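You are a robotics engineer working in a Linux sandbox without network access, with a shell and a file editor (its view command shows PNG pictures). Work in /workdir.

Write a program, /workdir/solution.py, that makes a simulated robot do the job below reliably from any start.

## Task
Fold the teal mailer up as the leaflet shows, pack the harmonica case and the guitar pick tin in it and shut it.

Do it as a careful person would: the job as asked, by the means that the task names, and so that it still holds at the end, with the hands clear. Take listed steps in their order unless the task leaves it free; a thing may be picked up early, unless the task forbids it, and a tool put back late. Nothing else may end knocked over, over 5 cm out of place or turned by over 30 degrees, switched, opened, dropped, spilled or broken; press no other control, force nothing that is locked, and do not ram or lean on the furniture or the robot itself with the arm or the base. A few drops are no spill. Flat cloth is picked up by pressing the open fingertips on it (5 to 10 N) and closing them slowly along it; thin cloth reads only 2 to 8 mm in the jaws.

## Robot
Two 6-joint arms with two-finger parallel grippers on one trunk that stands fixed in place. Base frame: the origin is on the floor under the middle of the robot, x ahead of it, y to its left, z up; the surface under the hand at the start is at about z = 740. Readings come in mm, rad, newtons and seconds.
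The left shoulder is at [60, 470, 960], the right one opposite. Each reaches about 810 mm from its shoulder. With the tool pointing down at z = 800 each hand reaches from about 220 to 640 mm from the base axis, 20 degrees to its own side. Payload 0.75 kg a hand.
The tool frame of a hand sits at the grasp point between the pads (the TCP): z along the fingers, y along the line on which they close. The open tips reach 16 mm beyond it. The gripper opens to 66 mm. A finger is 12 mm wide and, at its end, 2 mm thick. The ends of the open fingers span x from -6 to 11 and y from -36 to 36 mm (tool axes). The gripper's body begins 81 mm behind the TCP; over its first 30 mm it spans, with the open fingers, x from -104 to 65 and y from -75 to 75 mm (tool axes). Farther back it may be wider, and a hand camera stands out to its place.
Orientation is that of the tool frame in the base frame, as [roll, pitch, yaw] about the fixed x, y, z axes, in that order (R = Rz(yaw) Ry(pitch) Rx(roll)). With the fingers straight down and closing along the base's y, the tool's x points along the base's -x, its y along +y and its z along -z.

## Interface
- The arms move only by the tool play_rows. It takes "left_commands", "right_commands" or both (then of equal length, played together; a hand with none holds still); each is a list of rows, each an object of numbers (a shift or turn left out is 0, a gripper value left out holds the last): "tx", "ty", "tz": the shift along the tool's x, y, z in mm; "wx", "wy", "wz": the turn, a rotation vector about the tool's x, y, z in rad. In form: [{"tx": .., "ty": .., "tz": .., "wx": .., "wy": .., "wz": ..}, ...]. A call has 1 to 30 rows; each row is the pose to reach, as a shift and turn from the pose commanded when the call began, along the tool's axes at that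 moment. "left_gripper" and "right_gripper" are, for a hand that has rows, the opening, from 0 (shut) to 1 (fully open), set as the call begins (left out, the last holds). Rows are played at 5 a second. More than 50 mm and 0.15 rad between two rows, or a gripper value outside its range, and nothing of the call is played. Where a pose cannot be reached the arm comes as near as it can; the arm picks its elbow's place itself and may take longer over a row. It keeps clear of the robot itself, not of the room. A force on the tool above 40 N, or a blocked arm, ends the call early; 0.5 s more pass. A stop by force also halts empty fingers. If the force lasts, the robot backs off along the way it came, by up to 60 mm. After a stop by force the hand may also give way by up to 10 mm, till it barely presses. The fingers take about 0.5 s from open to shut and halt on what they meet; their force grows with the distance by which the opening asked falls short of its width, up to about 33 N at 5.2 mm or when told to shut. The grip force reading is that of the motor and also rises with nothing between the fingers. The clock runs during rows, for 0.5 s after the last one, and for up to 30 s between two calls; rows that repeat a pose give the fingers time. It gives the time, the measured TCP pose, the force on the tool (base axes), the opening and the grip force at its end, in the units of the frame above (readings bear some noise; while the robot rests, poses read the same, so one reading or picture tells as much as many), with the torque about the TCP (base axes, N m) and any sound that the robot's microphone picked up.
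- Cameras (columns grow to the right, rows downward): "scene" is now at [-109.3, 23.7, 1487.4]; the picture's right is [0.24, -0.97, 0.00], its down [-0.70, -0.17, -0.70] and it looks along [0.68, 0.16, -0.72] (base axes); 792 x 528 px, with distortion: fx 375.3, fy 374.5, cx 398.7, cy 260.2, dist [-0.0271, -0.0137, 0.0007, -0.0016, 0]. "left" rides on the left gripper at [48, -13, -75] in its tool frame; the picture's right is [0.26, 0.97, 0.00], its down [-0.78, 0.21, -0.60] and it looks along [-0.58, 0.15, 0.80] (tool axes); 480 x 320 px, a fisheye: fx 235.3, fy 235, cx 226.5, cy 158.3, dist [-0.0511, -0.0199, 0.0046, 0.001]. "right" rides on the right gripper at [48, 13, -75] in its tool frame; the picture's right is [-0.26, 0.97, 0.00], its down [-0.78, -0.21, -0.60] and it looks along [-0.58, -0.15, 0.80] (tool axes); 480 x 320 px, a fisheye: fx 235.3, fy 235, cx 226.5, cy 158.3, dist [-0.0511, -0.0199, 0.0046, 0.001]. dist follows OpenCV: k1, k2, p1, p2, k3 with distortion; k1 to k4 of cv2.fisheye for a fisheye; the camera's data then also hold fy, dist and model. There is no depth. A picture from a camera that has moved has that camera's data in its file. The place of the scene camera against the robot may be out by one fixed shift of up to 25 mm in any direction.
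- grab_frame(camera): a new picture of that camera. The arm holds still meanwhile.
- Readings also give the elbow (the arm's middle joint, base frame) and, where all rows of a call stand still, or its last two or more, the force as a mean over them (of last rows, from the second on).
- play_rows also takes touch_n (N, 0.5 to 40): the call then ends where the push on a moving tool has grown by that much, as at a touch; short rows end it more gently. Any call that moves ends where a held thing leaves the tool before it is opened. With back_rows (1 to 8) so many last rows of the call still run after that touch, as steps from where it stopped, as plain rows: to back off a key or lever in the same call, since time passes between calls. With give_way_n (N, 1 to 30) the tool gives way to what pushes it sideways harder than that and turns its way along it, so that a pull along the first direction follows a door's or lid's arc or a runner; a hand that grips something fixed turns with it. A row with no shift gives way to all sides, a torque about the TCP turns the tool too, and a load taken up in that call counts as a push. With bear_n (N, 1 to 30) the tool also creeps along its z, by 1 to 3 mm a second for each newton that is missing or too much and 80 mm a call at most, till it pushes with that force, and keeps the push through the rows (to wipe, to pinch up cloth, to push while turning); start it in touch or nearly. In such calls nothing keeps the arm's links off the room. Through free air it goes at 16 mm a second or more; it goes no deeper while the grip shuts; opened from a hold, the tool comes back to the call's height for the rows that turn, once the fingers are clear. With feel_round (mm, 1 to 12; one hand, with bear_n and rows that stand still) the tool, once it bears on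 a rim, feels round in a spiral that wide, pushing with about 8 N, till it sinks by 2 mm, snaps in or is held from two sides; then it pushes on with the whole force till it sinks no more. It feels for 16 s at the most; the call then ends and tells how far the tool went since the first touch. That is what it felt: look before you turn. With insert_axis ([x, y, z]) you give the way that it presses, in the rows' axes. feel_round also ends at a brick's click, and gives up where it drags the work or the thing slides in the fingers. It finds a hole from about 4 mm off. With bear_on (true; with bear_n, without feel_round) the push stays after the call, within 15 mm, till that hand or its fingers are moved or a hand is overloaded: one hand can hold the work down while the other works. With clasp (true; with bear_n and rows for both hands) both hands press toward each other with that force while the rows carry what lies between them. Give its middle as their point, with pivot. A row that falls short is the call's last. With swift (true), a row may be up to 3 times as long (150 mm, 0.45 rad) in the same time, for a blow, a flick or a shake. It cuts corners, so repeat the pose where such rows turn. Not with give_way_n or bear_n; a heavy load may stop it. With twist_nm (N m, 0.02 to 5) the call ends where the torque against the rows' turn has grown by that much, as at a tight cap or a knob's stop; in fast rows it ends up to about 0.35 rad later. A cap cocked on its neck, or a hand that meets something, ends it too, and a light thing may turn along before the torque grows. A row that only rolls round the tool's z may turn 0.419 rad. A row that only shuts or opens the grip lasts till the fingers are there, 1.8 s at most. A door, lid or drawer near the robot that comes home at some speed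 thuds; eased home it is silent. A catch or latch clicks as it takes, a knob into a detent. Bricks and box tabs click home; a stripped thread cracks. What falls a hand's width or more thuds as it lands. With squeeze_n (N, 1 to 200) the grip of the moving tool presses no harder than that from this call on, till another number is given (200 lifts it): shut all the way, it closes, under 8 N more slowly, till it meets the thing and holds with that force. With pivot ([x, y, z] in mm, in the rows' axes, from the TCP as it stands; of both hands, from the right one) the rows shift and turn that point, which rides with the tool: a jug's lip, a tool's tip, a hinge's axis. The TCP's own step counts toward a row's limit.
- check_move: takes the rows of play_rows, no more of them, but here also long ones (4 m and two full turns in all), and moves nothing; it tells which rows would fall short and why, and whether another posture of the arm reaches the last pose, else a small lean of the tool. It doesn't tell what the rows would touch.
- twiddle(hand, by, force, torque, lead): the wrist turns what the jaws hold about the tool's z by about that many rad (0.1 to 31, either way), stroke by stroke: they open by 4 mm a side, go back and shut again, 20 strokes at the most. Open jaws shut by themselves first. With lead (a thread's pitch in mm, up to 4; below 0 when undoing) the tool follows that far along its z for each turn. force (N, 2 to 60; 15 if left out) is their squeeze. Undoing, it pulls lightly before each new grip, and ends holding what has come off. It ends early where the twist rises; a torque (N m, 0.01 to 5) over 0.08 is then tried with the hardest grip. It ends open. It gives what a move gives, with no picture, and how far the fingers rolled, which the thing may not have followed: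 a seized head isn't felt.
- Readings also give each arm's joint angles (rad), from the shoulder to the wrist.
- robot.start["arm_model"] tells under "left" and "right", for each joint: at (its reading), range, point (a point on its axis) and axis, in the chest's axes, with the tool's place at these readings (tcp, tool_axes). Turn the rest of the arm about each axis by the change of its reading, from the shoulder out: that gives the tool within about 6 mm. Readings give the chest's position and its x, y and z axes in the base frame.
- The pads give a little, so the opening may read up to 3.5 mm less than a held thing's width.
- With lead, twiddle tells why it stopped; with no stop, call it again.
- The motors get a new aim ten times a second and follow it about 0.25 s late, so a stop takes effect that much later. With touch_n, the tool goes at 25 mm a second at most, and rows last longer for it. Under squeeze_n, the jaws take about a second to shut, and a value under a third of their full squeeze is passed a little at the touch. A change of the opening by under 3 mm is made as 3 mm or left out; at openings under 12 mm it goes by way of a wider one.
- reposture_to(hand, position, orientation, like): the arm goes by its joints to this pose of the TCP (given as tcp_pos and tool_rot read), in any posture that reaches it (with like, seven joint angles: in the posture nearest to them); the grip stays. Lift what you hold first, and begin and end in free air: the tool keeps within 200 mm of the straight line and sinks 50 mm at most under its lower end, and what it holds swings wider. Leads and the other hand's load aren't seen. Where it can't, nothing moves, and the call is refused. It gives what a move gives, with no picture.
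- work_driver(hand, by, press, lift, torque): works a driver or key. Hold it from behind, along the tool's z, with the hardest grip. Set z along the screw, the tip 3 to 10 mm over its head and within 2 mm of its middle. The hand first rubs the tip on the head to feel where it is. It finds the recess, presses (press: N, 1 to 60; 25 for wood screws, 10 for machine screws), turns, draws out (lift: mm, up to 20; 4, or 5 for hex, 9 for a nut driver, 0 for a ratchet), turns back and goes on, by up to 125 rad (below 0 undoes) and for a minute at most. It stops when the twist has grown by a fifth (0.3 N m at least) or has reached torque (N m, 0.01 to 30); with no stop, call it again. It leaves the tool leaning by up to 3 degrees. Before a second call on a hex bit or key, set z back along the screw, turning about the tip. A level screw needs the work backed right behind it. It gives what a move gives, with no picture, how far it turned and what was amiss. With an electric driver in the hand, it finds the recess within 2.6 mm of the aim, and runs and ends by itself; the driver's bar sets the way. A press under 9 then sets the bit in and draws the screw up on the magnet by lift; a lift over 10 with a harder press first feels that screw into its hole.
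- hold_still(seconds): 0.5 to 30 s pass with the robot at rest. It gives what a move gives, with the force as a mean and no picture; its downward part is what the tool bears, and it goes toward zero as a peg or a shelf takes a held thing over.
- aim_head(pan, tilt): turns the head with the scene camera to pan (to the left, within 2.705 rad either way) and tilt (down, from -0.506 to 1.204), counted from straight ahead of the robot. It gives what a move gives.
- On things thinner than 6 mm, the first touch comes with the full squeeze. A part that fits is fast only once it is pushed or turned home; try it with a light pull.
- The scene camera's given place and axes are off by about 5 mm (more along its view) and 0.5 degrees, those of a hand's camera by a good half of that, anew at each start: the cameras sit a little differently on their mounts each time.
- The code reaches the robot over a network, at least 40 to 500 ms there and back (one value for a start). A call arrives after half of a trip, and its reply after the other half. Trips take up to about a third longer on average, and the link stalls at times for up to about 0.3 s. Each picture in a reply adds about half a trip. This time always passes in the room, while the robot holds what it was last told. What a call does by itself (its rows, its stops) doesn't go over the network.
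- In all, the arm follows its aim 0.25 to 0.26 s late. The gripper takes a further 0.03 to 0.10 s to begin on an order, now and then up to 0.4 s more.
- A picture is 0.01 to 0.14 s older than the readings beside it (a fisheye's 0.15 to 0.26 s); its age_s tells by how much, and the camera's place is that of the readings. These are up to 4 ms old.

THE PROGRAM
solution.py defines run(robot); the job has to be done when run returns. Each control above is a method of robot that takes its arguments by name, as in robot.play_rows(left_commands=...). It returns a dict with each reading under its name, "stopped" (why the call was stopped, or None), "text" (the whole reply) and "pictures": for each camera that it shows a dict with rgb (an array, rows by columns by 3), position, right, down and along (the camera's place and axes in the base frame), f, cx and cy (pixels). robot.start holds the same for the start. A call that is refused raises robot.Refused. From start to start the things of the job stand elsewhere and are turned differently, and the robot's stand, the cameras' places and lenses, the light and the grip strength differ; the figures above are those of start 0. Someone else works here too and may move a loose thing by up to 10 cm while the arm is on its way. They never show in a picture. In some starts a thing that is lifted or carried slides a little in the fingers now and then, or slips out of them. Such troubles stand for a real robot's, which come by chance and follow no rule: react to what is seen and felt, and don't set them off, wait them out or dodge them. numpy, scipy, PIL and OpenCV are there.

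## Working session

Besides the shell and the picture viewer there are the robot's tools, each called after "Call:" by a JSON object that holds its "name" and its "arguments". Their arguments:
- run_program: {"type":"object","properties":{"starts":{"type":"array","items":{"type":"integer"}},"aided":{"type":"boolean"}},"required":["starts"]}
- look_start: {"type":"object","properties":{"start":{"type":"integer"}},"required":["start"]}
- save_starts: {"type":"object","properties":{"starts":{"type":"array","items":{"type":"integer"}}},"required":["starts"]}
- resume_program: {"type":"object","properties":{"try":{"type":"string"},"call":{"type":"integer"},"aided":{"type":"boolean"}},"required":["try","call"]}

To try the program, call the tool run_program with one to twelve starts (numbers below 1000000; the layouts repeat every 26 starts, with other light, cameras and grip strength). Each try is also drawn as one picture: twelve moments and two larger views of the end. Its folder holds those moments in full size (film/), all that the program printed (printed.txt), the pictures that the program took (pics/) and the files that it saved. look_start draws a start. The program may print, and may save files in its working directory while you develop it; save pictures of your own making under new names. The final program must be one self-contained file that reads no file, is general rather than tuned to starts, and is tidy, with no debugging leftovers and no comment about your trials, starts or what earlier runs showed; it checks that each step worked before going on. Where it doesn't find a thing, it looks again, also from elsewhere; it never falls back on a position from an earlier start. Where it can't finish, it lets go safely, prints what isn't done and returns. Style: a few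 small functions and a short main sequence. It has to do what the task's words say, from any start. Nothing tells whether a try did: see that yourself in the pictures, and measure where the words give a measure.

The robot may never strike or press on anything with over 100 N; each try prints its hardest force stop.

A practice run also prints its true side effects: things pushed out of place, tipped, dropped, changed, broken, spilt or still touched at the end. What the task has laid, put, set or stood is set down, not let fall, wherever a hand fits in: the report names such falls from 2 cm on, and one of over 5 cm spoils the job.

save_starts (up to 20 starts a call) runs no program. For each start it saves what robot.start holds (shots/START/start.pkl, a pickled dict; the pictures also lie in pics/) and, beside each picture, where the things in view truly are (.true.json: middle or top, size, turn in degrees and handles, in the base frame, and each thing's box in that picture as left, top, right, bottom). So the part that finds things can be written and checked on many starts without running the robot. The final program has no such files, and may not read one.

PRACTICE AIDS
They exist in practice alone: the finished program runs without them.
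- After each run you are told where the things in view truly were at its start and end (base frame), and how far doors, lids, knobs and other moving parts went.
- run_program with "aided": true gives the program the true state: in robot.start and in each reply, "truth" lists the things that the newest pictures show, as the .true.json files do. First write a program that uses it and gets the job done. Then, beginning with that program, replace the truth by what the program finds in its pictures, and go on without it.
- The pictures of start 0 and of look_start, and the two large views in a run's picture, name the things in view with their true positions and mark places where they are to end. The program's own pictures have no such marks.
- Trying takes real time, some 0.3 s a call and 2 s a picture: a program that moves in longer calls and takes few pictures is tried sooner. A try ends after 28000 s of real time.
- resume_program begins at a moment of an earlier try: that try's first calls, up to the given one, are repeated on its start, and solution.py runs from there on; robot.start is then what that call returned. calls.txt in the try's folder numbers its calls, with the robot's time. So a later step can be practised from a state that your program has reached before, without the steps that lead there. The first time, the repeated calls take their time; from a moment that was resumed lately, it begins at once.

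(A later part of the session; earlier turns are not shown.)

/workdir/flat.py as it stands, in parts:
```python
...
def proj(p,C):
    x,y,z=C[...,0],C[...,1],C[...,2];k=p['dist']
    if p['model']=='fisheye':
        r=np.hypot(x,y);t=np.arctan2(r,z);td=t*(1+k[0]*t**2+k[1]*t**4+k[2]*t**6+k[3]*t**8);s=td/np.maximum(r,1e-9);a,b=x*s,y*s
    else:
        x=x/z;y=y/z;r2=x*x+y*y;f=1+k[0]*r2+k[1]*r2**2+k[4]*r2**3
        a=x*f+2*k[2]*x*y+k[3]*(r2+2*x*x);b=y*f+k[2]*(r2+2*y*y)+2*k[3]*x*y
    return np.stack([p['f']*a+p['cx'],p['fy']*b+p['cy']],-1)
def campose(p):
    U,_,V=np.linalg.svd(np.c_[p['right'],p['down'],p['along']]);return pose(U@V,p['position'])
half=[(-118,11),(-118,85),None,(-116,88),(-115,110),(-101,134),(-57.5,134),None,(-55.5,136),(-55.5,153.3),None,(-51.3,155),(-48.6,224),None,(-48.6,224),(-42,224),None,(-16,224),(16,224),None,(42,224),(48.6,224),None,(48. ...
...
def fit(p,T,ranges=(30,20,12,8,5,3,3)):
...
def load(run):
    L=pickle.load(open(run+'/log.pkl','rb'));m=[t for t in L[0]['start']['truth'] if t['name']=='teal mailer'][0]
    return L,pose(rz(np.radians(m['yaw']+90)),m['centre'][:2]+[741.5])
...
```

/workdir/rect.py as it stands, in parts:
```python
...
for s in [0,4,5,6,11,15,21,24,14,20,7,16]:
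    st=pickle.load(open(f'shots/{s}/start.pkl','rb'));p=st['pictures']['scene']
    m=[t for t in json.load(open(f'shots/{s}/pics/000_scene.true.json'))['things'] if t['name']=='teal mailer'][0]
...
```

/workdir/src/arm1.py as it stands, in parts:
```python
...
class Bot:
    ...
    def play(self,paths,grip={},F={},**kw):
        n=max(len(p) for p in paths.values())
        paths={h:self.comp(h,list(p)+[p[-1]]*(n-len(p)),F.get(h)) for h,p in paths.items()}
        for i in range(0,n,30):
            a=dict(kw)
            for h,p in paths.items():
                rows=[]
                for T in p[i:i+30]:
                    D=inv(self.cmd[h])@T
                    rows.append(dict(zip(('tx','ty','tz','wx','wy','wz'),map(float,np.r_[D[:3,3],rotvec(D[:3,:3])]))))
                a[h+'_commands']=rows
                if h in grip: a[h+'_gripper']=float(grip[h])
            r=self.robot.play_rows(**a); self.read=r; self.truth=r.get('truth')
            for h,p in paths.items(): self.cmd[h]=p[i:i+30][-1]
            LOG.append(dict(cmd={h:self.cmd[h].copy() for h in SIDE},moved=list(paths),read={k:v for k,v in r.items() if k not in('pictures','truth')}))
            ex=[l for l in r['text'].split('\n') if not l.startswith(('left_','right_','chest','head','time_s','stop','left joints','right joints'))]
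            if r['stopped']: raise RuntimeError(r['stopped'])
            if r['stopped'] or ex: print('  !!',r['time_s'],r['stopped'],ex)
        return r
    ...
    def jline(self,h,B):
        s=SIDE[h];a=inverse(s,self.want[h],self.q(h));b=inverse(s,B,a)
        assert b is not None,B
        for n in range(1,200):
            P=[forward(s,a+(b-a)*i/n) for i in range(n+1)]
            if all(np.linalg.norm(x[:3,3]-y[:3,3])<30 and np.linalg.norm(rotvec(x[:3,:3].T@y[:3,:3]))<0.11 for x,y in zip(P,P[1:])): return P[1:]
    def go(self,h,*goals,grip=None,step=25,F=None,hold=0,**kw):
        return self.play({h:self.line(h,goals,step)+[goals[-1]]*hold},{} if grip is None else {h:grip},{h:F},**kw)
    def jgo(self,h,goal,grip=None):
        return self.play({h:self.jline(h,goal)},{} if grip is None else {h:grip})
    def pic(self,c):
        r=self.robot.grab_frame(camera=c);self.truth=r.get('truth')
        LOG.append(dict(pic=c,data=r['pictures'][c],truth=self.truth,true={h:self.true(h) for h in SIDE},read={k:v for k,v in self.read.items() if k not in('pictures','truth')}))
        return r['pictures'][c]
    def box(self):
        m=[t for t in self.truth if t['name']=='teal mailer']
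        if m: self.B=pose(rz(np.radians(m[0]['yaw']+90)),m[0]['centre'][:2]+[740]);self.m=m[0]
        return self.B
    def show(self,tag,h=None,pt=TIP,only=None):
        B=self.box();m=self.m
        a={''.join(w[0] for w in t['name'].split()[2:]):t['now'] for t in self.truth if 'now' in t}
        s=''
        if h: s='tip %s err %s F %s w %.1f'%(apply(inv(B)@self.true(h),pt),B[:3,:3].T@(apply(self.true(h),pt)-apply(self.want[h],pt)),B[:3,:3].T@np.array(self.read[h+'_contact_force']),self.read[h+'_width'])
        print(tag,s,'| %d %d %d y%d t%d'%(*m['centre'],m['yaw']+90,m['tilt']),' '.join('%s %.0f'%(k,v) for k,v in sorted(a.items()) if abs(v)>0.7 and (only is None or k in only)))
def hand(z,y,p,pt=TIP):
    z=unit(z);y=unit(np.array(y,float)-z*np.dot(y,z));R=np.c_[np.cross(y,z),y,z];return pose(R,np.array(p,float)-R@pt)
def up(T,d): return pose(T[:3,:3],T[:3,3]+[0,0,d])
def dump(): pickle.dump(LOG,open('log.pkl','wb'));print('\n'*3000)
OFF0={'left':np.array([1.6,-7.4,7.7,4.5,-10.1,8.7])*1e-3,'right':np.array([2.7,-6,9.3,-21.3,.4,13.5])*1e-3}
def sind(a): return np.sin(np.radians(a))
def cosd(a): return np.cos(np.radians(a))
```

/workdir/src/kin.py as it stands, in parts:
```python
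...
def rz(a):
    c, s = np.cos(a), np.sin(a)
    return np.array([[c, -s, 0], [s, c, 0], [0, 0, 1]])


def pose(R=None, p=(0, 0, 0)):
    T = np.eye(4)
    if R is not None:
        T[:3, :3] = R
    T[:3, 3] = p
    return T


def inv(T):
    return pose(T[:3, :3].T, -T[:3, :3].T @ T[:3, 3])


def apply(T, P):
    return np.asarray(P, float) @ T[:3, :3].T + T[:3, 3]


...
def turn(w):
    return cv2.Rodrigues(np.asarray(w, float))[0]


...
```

View /workdir/v/a.png

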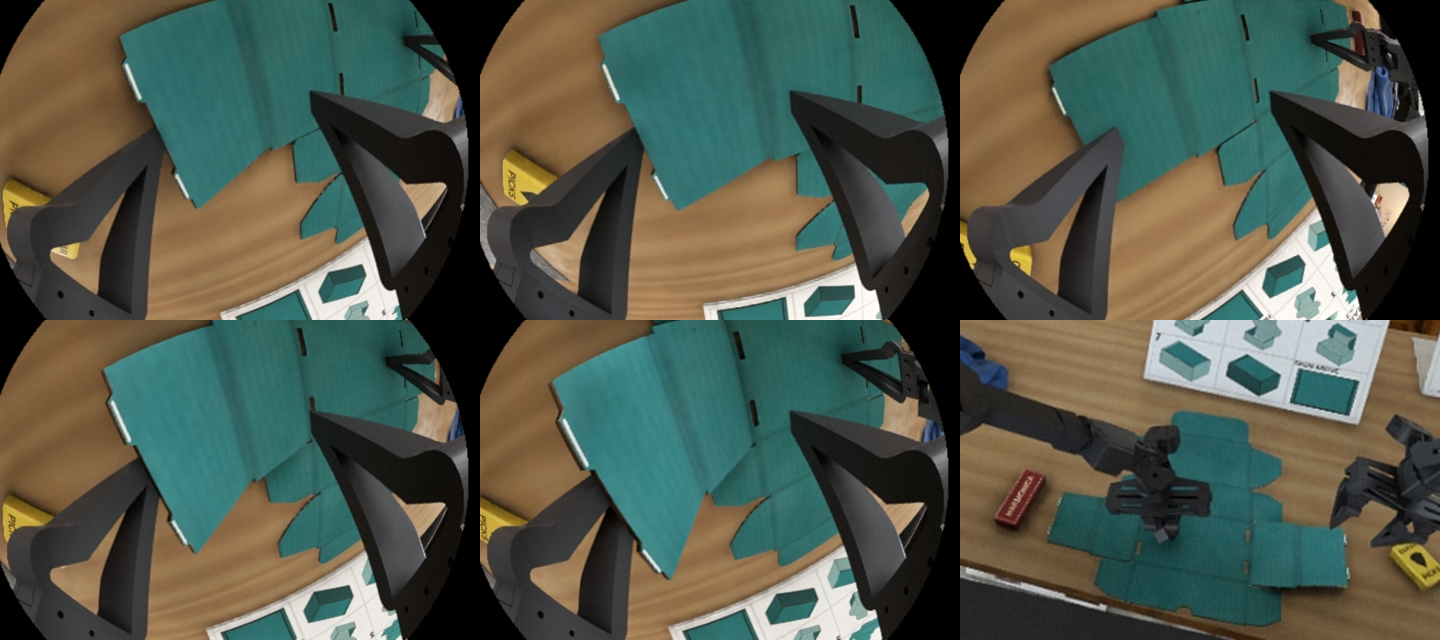

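```bash
cd /workdir
cat > an5.py <<'E'
from flat import *
import json
ims=[]
for s in [0,1,2,4,6,17,22,23]:
    st=pickle.load(open(f'shots/{s}/start.pkl','rb'));p=st['pictures']['scene']
    Y,X=np.meshgrid(np.arange(600,-600,-3.2),np.arange(850,0,-3.2));row=[]
    q=proj(p,apply(inv(campose(p)),np.stack([X,Y,0*X+742],-1))).astype(np.float32)
    im=cv2.remap(p['rgb'],q[...,0],q[...,1],cv2.INTER_LINEAR)
    for x in range(100,801,100):
        cv2.putText(im,str(x),(0,int((850-x)/3.2)),0,.3,(255,255,255))
        for y in range(-500,501,100): cv2.circle(im,(int((600-y)/3.2),int((850-x)/3.2)),1,(255,0,0),-1)
    cv2.putText(im,str(s),(340,255),0,.5,(255,255,255));ims.append(im)
    # plate front edge
    g=p['rgb'].astype(float);dark=(g.max(-1)-g.min(-1)<25)&(g.max(-1)<110)
    for z in (833,880):
        xs=np.arange(50,330,1.);o=[]
        for y in (-200,200):
            q=proj(p,apply(inv(campose(p)),np.c_[xs,0*xs+y,0*xs+z])).round().astype(int);d=dark[q[:,1].clip(0,527),q[:,0].clip(0,791)];o.append(xs[np.argmin(d)])
        print(s,z,o,p['position'].round(),end=' | ')
    print()
cv2.imwrite('v/b.png',np.vstack([np.hstack(ims[:4]),np.hstack(ims[4:])])[...,::-1])
E
python3 an5.py
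cat > exp/e3.py <<'E'
def run(robot):
  try:
    b=Bot(robot,OFF0);B=b.box();R=B[:3,:3]
    H=lambda z:B@hand([0.1,-0.8,-1],[0,1,0],[0,70,z])
    A=np.array([3,-33,16.])
    def F(v,z,th=20): return B@hand([0,sind(th),-cosd(th)],[0,1,0],[0,-v,z],A)
    b.play({'left':b.jline('left',H(40)),'right':b.jline('right',F(240,40))},{'left':0,'right':1})
    b.go('left',H(3),step=8)
    b.go('left',H(3),F=[0,0,-18],hold=3)
    th,N=12,4;B=b.box()
    b.go('right',F(235,30,th),F(230,10,th));b.go('right',F(229,2,th),step=4)
    b.go('right',F(225,2,th),F=R@[0,N,0],hold=2);b.show(' in','right',A)
    al=np.arange(5,81,5)
    b.play({'right':[F(157+68*cosd(a),1.5+68*sind(a),th+a*.2) for a in al]},F={'right':[R@[0,N*cosd(a),1-N*sind(a)] for a in al]});b.show(' arc','right',A)
    G=lambda a,r=115:F(88+r*cosd(a)+2,1.5+r*sind(a),np.interp(a,[0,40,90,140],[50,50,35,0]))
    b.go('right',G(40,108),F=[0,0,0]);at=40
    for top in (55,75,90,90,105,120,135):
        b.go('right',*[G(a) for a in np.arange(at,top+1,5)]);b.show(' top %d'%top)
        if top in (90,120): b.pic('scene')
        at=max(20,top-50)
        b.go('right',*[G(a) for a in np.arange(top,at-1,-5)]);b.show('   rel')
    for t in (2,10):
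        b.truth=robot.hold_still(seconds=t)['truth'];b.show('   wait')
    b.pic('scene')
  finally: dump()
E
./mk src/kin.py src/arm1.py exp/e3.py
```

```text
0 833 [np.float64(186.0), np.float64(187.0)] [-109.   24. 1487.] | 0 880 [np.float64(164.0), np.float64(165.0)] [-109.   24. 1487.] | 
1 833 [np.float64(188.0), np.float64(184.0)] [-138.   -8. 1456.] | 1 880 [np.float64(163.0), np.float64(159.0)] [-138.   -8. 1456.] | 
2 833 [np.float64(169.0), np.float64(169.0)] [-109.    1. 1484.] | 2 880 [np.float64(151.0), np.float64(149.0)] [-109.    1. 1484.] | 
4 833 [np.float64(185.0), np.float64(187.0)] [-134.   26. 1462.] | 4 880 [np.float64(161.0), np.float64(163.0)] [-134.   26. 1462.] | 
6 833 [np.float64(194.0), np.float64(193.0)] [-120.   22. 1474.] | 6 880 [np.float64(170.0), np.float64(170.0)] [-120.   22. 1474.] | 
17 833 [np.float64(183.0), np.float64(181.0)] [-117.   -9. 1474.] | 17 880 [np.float64(159.0), np.float64(159.0)] [-117.   -9. 1474.] | 
22 833 [np.float64(197.0), np.float64(198.0)] [-136.  -19. 1459.] | 22 880 [np.float64(172.0), np.float64(174.0)] [-136.  -19. 1459.] | 
23 833 [np.float64(190.0), np.float64(187.0)] [-119.   33. 1479.] | 23 880 [np.float64(166.0), np.float64(167.0)] [-119.   33. 1479.] | 
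```

Call:
{"name": "run_program", "arguments": {"starts": [0], "aided": true}}

```text
start 0: the program ran to its end; ended at 76 s after 28 calls; force stops 0; side effects: parcel is still touched; picture: runs/010_start0/film.png
truly, at the start (base frame, mm): teal mailer middle [358.0, 16.0, 741.0], turned -89.0 degrees; harmonica case middle [367.0, 301.0, 751.0], turned -97.0 degrees; teal mailer inside top [362.0, 16.0, 743.0], turned -89.0 degrees; guitar pick tin middle [395.0, -320.0, 749.0], turned -50.0 degrees; teal mailer right inner wall middle [362.0, -176.0, 741.0], turned to 0.0 degrees (shut 90.0, open 0.0); teal mailer right wall top middle [361.0, -141.0, 741.0], turned to 0.0 degrees (shut 90.0, open 0.0); teal mailer left wall top middle [355.0, 173.0, 741.0], turned to 0.0 degrees (shut 90.0, open 0.0); teal mailer left outer wall middle [356.0, 137.0, 741.0], turned to -0.0 degrees (shut 90.0, open 0.0); teal mailer left front ear middle [271.0, 123.0, 741.0], turned to -0.0 degrees (shut 90.0, open 0.0); teal mailer left inner wall middle [354.0, 208.0, 741.0], turned to 0.0 degrees (shut 90.0, open 0.0); teal mailer right outer wall middle [361.0, -105.0, 741.0], turned to -0.0 degrees (shut 90.0, open 0.0); teal mailer right back ear middle [445.0, -91.0, 741.0], turned to 0.0 degrees (shut 90.0, open 0.0); teal mailer left back ear middle [441.0, 127.0, 741.0], turned to 0.0 degrees (shut 90.0, open 0.0); teal mailer right front ear middle [275.0, -94.0, 741.0], turned to -0.0 degrees (shut 90.0, open 0.0); teal mailer front wall middle [272.0, 14.0, 741.0], turned to 0.0 degrees (shut 90.0, open 0.0); teal mailer back wall middle [445.0, 18.0, 741.0], turned to -0.0 degrees (shut 90.0, open 0.0)
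truly, at the end (base frame, mm): teal mailer middle [359.0, 15.0, 741.0], turned -89.0 degrees; harmonica case middle [367.0, 301.0, 751.0], turned -97.0 degrees; teal mailer inside top [363.0, 15.0, 743.0], turned -89.0 degrees; guitar pick tin middle [395.0, -320.0, 749.0], turned -50.0 degrees; teal mailer left outer wall middle [357.0, 136.0, 741.0], turned to 0.0 degrees (shut 90.0, open 0.0); teal mailer left wall top middle [357.0, 171.0, 741.0], turned to -0.0 degrees (shut 90.0, open 0.0); teal mailer left back ear middle [443.0, 125.0, 742.0], turned to 0.0 degrees (shut 90.0, open 0.0); teal mailer left front ear middle [272.0, 122.0, 742.0], turned to 0.0 degrees (shut 90.0, open 0.0); teal mailer left inner wall middle [356.0, 207.0, 741.0], turned to -0.0 degrees (shut 90.0, open 0.0); teal mailer back wall middle [446.0, 16.0, 741.0], turned to 0.0 degrees (shut 90.0, open 0.0); teal mailer front wall middle [273.0, 13.0, 742.0], turned to 0.0 degrees (shut 90.0, open 0.0); teal mailer right outer wall middle [362.0, -106.0, 742.0], turned to 0.2 degrees (shut 90.0, open 0.0); teal mailer right wall top middle [362.0, -142.0, 742.0], turned to 9.4 degrees (shut 90.0, open 0.0); teal mailer right inner wall middle [363.0, -173.0, 758.0], turned to 19.6 degrees (shut 90.0, open 0.0); teal mailer left lid wing middle [529.0, 119.0, 742.0], turned to 0.0 degrees (shut 90.0, open 0.0); teal mailer right back ear middle [447.0, -93.0, 742.0], turned to 0.0 degrees (shut 90.0, open 0.0)
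truly, parts that move: teal mailer right inner wall turns from 90 (shut) to 0 (open) degrees: 0 at the start, 0 to 19.6 on the way, 19.6 at the end; teal mailer right wall top turns from 90 (shut) to 0 (open) degrees: 0 at the start, 0 to 9.4 on the way, 9.4 at the end; teal mailer left wall top turns from 90 (shut) to 0 (open) degrees: 0 at the start, 0 to 0 on the way, -0 at the end; teal mailer left outer wall turns from 90 (shut) to 0 (open) degrees: -0 at the start, -0 to -0 on the way, 0 at the end; teal mailer left front ear turns from 90 (shut) to 0 (open) degrees: -0 at the start, -0 to -0 on the way, 0 at the end; teal mailer left inner wall turns from 90 (shut) to 0 (open) degrees: 0 at the start, 0 to 0 on the way, -0 at the end; teal mailer right outer wall turns from 90 (shut) to 0 (open) degrees: -0 at the start, -0 to 0.2 on the way, 0.2 at the end; teal mailer right back ear turns from 90 (shut) to 0 (open) degrees: 0 at the start, 0 to 0 on the way, 0 at the end
```

```bash
cd /workdir; ./last 3
```

```text
/workdir/runs/010_start0
 in tip [   0.1 -225.     0.8] err [ 0.1 -0.  -1.2] F [-3.  -7.5  1.7] w 65.9 | 360 14 741 y1 t0 
 arc tip [   1.1 -170.3   68.7] err [ 0.2 -0.5  0.2] F [-2.2 -2.   1.4] w 65.9 | 359 15 741 y1 t0 riw 20 rwt 9
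 top 55  | 359 15 741 y1 t0 riw 20 rwt 9
   rel  | 359 15 741 y1 t0 riw 20 rwt 9
 top 75  | 359 15 741 y1 t0 riw 20 rwt 9
   rel  | 359 15 741 y1 t0 riw 20 rwt 9
 top 90  | 359 15 741 y1 t0 riw 20 rwt 9
   rel  | 359 15 741 y1 t0 riw 20 rwt 9
 top 90  | 359 15 741 y1 t0 riw 20 rwt 9
   rel  | 359 15 741 y1 t0 riw 20 rwt 9
 top 105  | 359 15 741 y1 t0 rwt 9
   rel  | 359 15 741 y1 t0 riw 20 rwt 9
 top 120  | 359 15 741 y1 t0 
   rel  | 359 15 741 y1 t0 riw 20 rwt 9
 top 135  | 359 15 741 y1 t0 
   rel  | 359 15 741 y1 t0 riw 20 rwt 9
   wait  | 359 15 741 y1 t0 riw 20 rwt 9
   wait  | 359 15 741 y1 t0 riw 20 rwt 9
```

View /workdir/v/a.png

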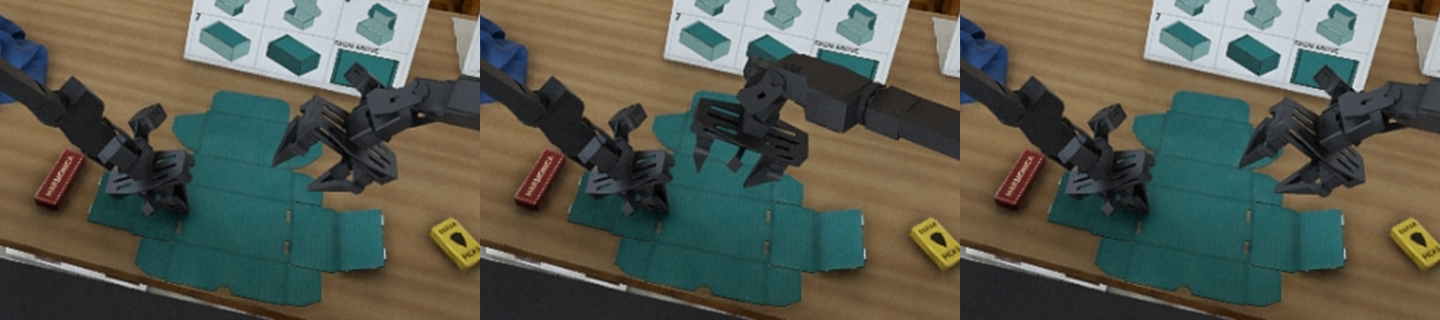

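View /workdir/v/b.png

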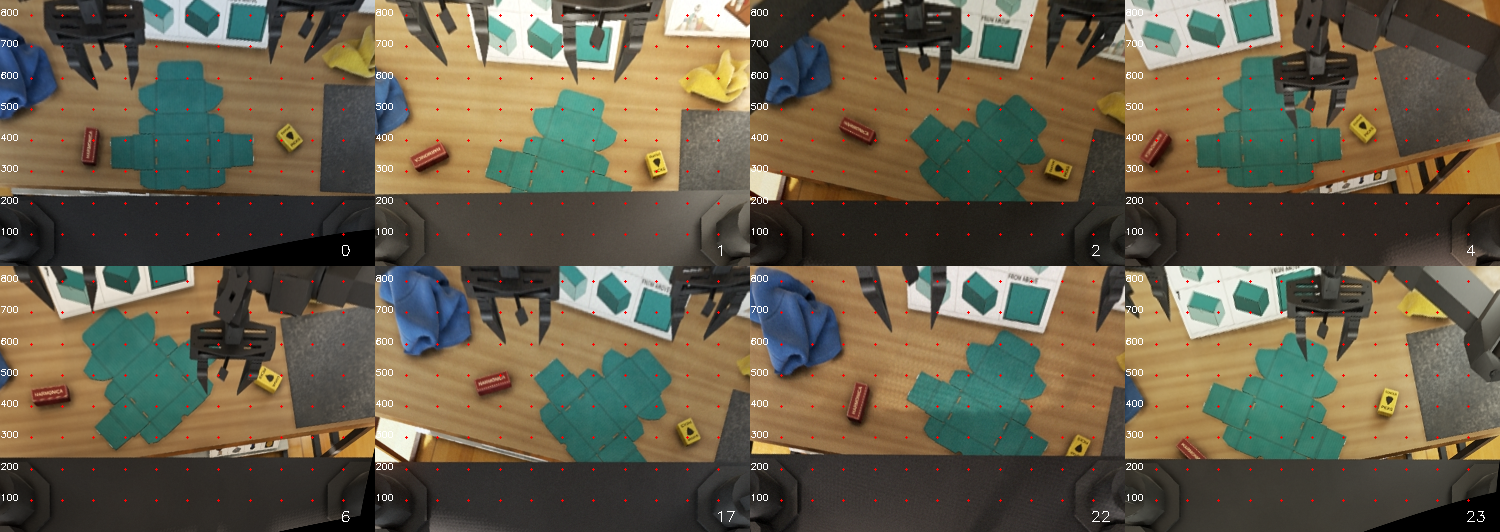

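```bash
cd /workdir
cat > exp/e4.py <<'E'
def run(robot):
  try:
    b=Bot(robot,OFF0)
    G=lambda a:pose(rz(a)@hand([0,0,-1],[0,1,0],[0,0,0])[:3,:3],[400,-60,830])
    L=hand([0.1,-1,-0.1],[1,0,0],[390,130,960])
    if L[2,0]>0: L=hand([0.1,-1,-0.1],[-1,0,0],[390,130,960])
    b.play({'right':b.jline('right',G(0)),'left':b.jline('left',up(L,0))})
    for a in (0,np.pi/2,-np.pi/2):
        b.jgo('right',G(a));b.go('right',G(a),hold=2);b.pic('left')
  finally: dump()
E
./mk src/kin.py src/arm1.py exp/e4.py
cat > an6.py <<'E'
from flat import *
import glob
L=[e for e in pickle.load(open(sorted(glob.glob('runs/*'))[-1]+'/log.pkl','rb')) if 'pic' in e];ims=[]
for k,e in enumerate(L):
    p=e['data'];rd=e['read'];M=pose(Rot.from_euler('xyz',rd['left_tool_rot']).as_matrix(),rd['left_tcp_pos'])
    C=e['true']['left']@inv(M)@campose(p)@pose(turn([-.0061,-.0008,-.0022]),[1.4,1.5,-4]);T=inv(C)@e['true']['right']
    S=2;A,Z=np.meshgrid(np.arange(-130,130,1/S),np.arange(-230,30,1/S))
    P=np.stack([A,0*A+33,Z],-1) if k==0 else np.stack([0*A+3,A,Z],-1)
    q=proj(p,apply(T,P)).astype(np.float32);im=cv2.remap(p['rgb'],q[...,0],q[...,1],cv2.INTER_CUBIC);im=(255*(im/255)**.5).astype(np.uint8)
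    print(inv(T)[:3,3])
    for z in range(-220,21,20):
        cv2.putText(im,str(z),(0,(z+230)*S+3),0,.35,(255,0,0))
        for a in range(-120,121,20): cv2.circle(im,((a+130)*S,(z+230)*S),1,(255,0,0),-1)
    for a in range(-120,121,40): cv2.putText(im,str(a),((a+130)*S-10,10),0,.35,(255,0,0))
    ims.append(im)
cv2.imwrite('v/a.png',np.hstack(ims)[...,::-1])
E
```

```text
(no output)
```

Call:
{"name": "run_program", "arguments": {"starts": [0], "aided": true}}

```text
start 0: the program ran to its end; ended at 22 s after 10 calls; force stops 0; side effects: none; picture: runs/011_start0/film.png
truly, at the start (base frame, mm): teal mailer middle [358.0, 16.0, 741.0], turned -89.0 degrees; harmonica case middle [367.0, 301.0, 751.0], turned -97.0 degrees; teal mailer inside top [362.0, 16.0, 743.0], turned -89.0 degrees; guitar pick tin middle [395.0, -320.0, 749.0], turned -50.0 degrees; teal mailer right inner wall middle [362.0, -176.0, 741.0], turned to 0.0 degrees (shut 90.0, open 0.0); teal mailer right wall top middle [361.0, -141.0, 741.0], turned to 0.0 degrees (shut 90.0, open 0.0); teal mailer left wall top middle [355.0, 173.0, 741.0], turned to 0.0 degrees (shut 90.0, open 0.0); teal mailer left outer wall middle [356.0, 137.0, 741.0], turned to -0.0 degrees (shut 90.0, open 0.0); teal mailer left front ear middle [271.0, 123.0, 741.0], turned to -0.0 degrees (shut 90.0, open 0.0); teal mailer left inner wall middle [354.0, 208.0, 741.0], turned to 0.0 degrees (shut 90.0, open 0.0); teal mailer right outer wall middle [361.0, -105.0, 741.0], turned to -0.0 degrees (shut 90.0, open 0.0); teal mailer right back ear middle [445.0, -91.0, 741.0], turned to 0.0 degrees (shut 90.0, open 0.0); teal mailer left back ear middle [441.0, 127.0, 741.0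], turned to 0.0 degrees (shut 90.0, open 0.0); teal mailer right front ear middle [275.0, -94.0, 741.0], turned to -0.0 degrees (shut 90.0, open 0.0); teal mailer front wall middle [272.0, 14.0, 741.0], turned to 0.0 degrees (shut 90.0, open 0.0); teal mailer back wall middle [445.0, 18.0, 741.0], turned to -0.0 degrees (shut 90.0, open 0.0)
truly, at the end (base frame, mm): teal mailer middle [358.0, 16.0, 741.0], turned -89.0 degrees; harmonica case middle [367.0, 301.0, 751.0], turned -97.0 degrees; teal mailer inside top [362.0, 16.0, 743.0], turned -89.0 degrees; guitar pick tin middle [395.0, -320.0, 749.0], turned -50.0 degrees; teal mailer right back ear middle [445.0, -91.0, 741.0], turned to 0.0 degrees (shut 90.0, open 0.0); teal mailer right outer wall middle [361.0, -105.0, 741.0], turned to -0.0 degrees (shut 90.0, open 0.0); teal mailer back wall middle [445.0, 18.0, 741.0], turned to -0.0 degrees (shut 90.0, open 0.0); teal mailer right wall top middle [361.0, -141.0, 741.0], turned to 0.0 degrees (shut 90.0, open 0.0); teal mailer right inner wall middle [362.0, -176.0, 741.0], turned to 0.0 degrees (shut 90.0, open 0.0); teal mailer right lid wing middle [532.0, -82.0, 741.0], turned to 0.0 degrees (shut 90.0, open 0.0); teal mailer right front ear middle [275.0, -94.0, 741.0], turned to -0.0 degrees (shut 90.0, open 0.0); teal mailer lid middle [530.0, 19.0, 741.0], turned to -0.0 degrees (shut 90.0, open 0.0); teal mailer front wall middle [272.0, 14.0, 741.0], turned to 0.0 degrees (shut 90.0, open 0.0); teal mailer left back ear middle [441.0, 127.0, 741.0], turned to 0.0 degrees (shut 90.0, open 0.0); teal mailer left outer wall middle [356.0, 137.0, 741.0], turned to -0.0 degrees (shut 90.0, open 0.0); teal mailer left wall top middle [355.0, 173.0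, 741.0], turned to 0.0 degrees (shut 90.0, open 0.0)
truly, parts that move: teal mailer right inner wall turns from 90 (shut) to 0 (open) degrees: 0 at the start, 0 to 0 on the way, 0 at the end; teal mailer right wall top turns from 90 (shut) to 0 (open) degrees: 0 at the start, 0 to 0 on the way, 0 at the end; teal mailer left wall top turns from 90 (shut) to 0 (open) degrees: 0 at the start, 0 to 0 on the way, 0 at the end; teal mailer left outer wall turns from 90 (shut) to 0 (open) degrees: -0 at the start, -0 to -0 on the way, -0 at the end; teal mailer left front ear turns from 90 (shut) to 0 (open) degrees: -0 at the start, -0 to -0 on the way, -0 at the end; teal mailer left inner wall turns from 90 (shut) to 0 (open) degrees: 0 at the start, 0 to 0 on the way, 0 at the end; teal mailer right outer wall turns from 90 (shut) to 0 (open) degrees: -0 at the start, -0 to -0 on the way, -0 at the end; teal mailer right back ear turns from 90 (shut) to 0 (open) degrees: 0 at the start, 0 to 0 on the way, 0 at the end
```

```bash
cd /workdir; python3 an6.py
```

```text
[ 32.9 287.3 -84.7]
[-285.6   34.9  -82.1]
[285.6 -32.2 -84.1]
```

View /workdir/v/a.png

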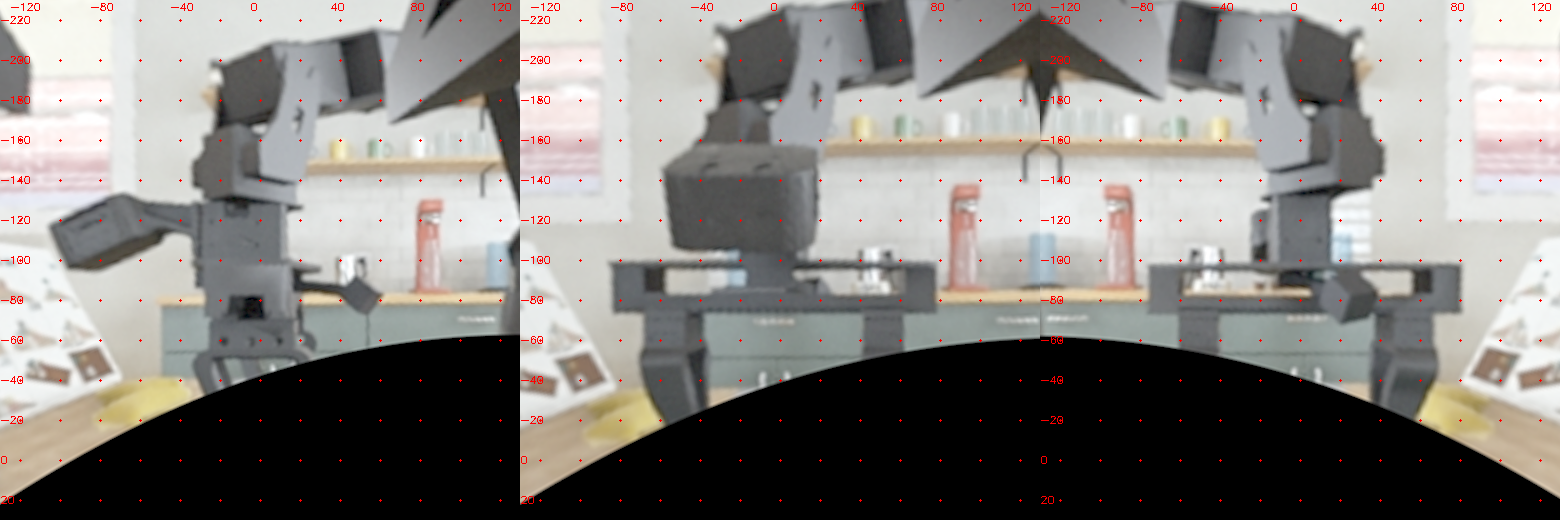

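```bash
cd /workdir; ls; echo; cat mk last; wc -l src/* exp/* *.py
```

```text
__pycache__
an1.py
an2.py
an3.py
an4.py
an5.py
an6.py
exp
flat.py
geo.py
last
mk
pics
rect.py
runs
shots
solution.py
src
start0
v

#!/bin/bash
cd /workdir; cat "$@" > solution.py; python3 -m py_compile solution.py
#!/usr/bin/env python3
import glob,sys
from PIL import Image
r=sorted(glob.glob('/workdir/runs/*'))[-1]
print(r);print('\n'.join(l for l in open(r+'/printed.txt').read().split('\n') if l))
f=sorted(x for x in glob.glob(r+'/pics/*.png') if '/000_' not in x)[-int(sys.argv[1]) if len(sys.argv)>1 else -9:]
W=Image.new('RGB',(1440,320*((len(f)+2)//3) or 1))
for i,x in enumerate(f):
    im=Image.open(x)
    if 'scene' in x: im=im.crop((290,190,620,410)).resize((480,320),Image.LANCZOS)
    W.paste(im,(i%3*480,i//3*320))
W.save('/workdir/v/a.png')
   48 src/arm0.py
   86 src/arm1.py
  100 src/kin.py
   24 exp/e1.py
   18 exp/e2.py
   25 exp/e3.py
   10 exp/e4.py
   12 an1.py
   30 an2.py
   28 an3.py
   13 an4.py
   21 an5.py
   16 an6.py
   68 flat.py
   18 geo.py
   37 rect.py
  196 solution.py
  750 total
```

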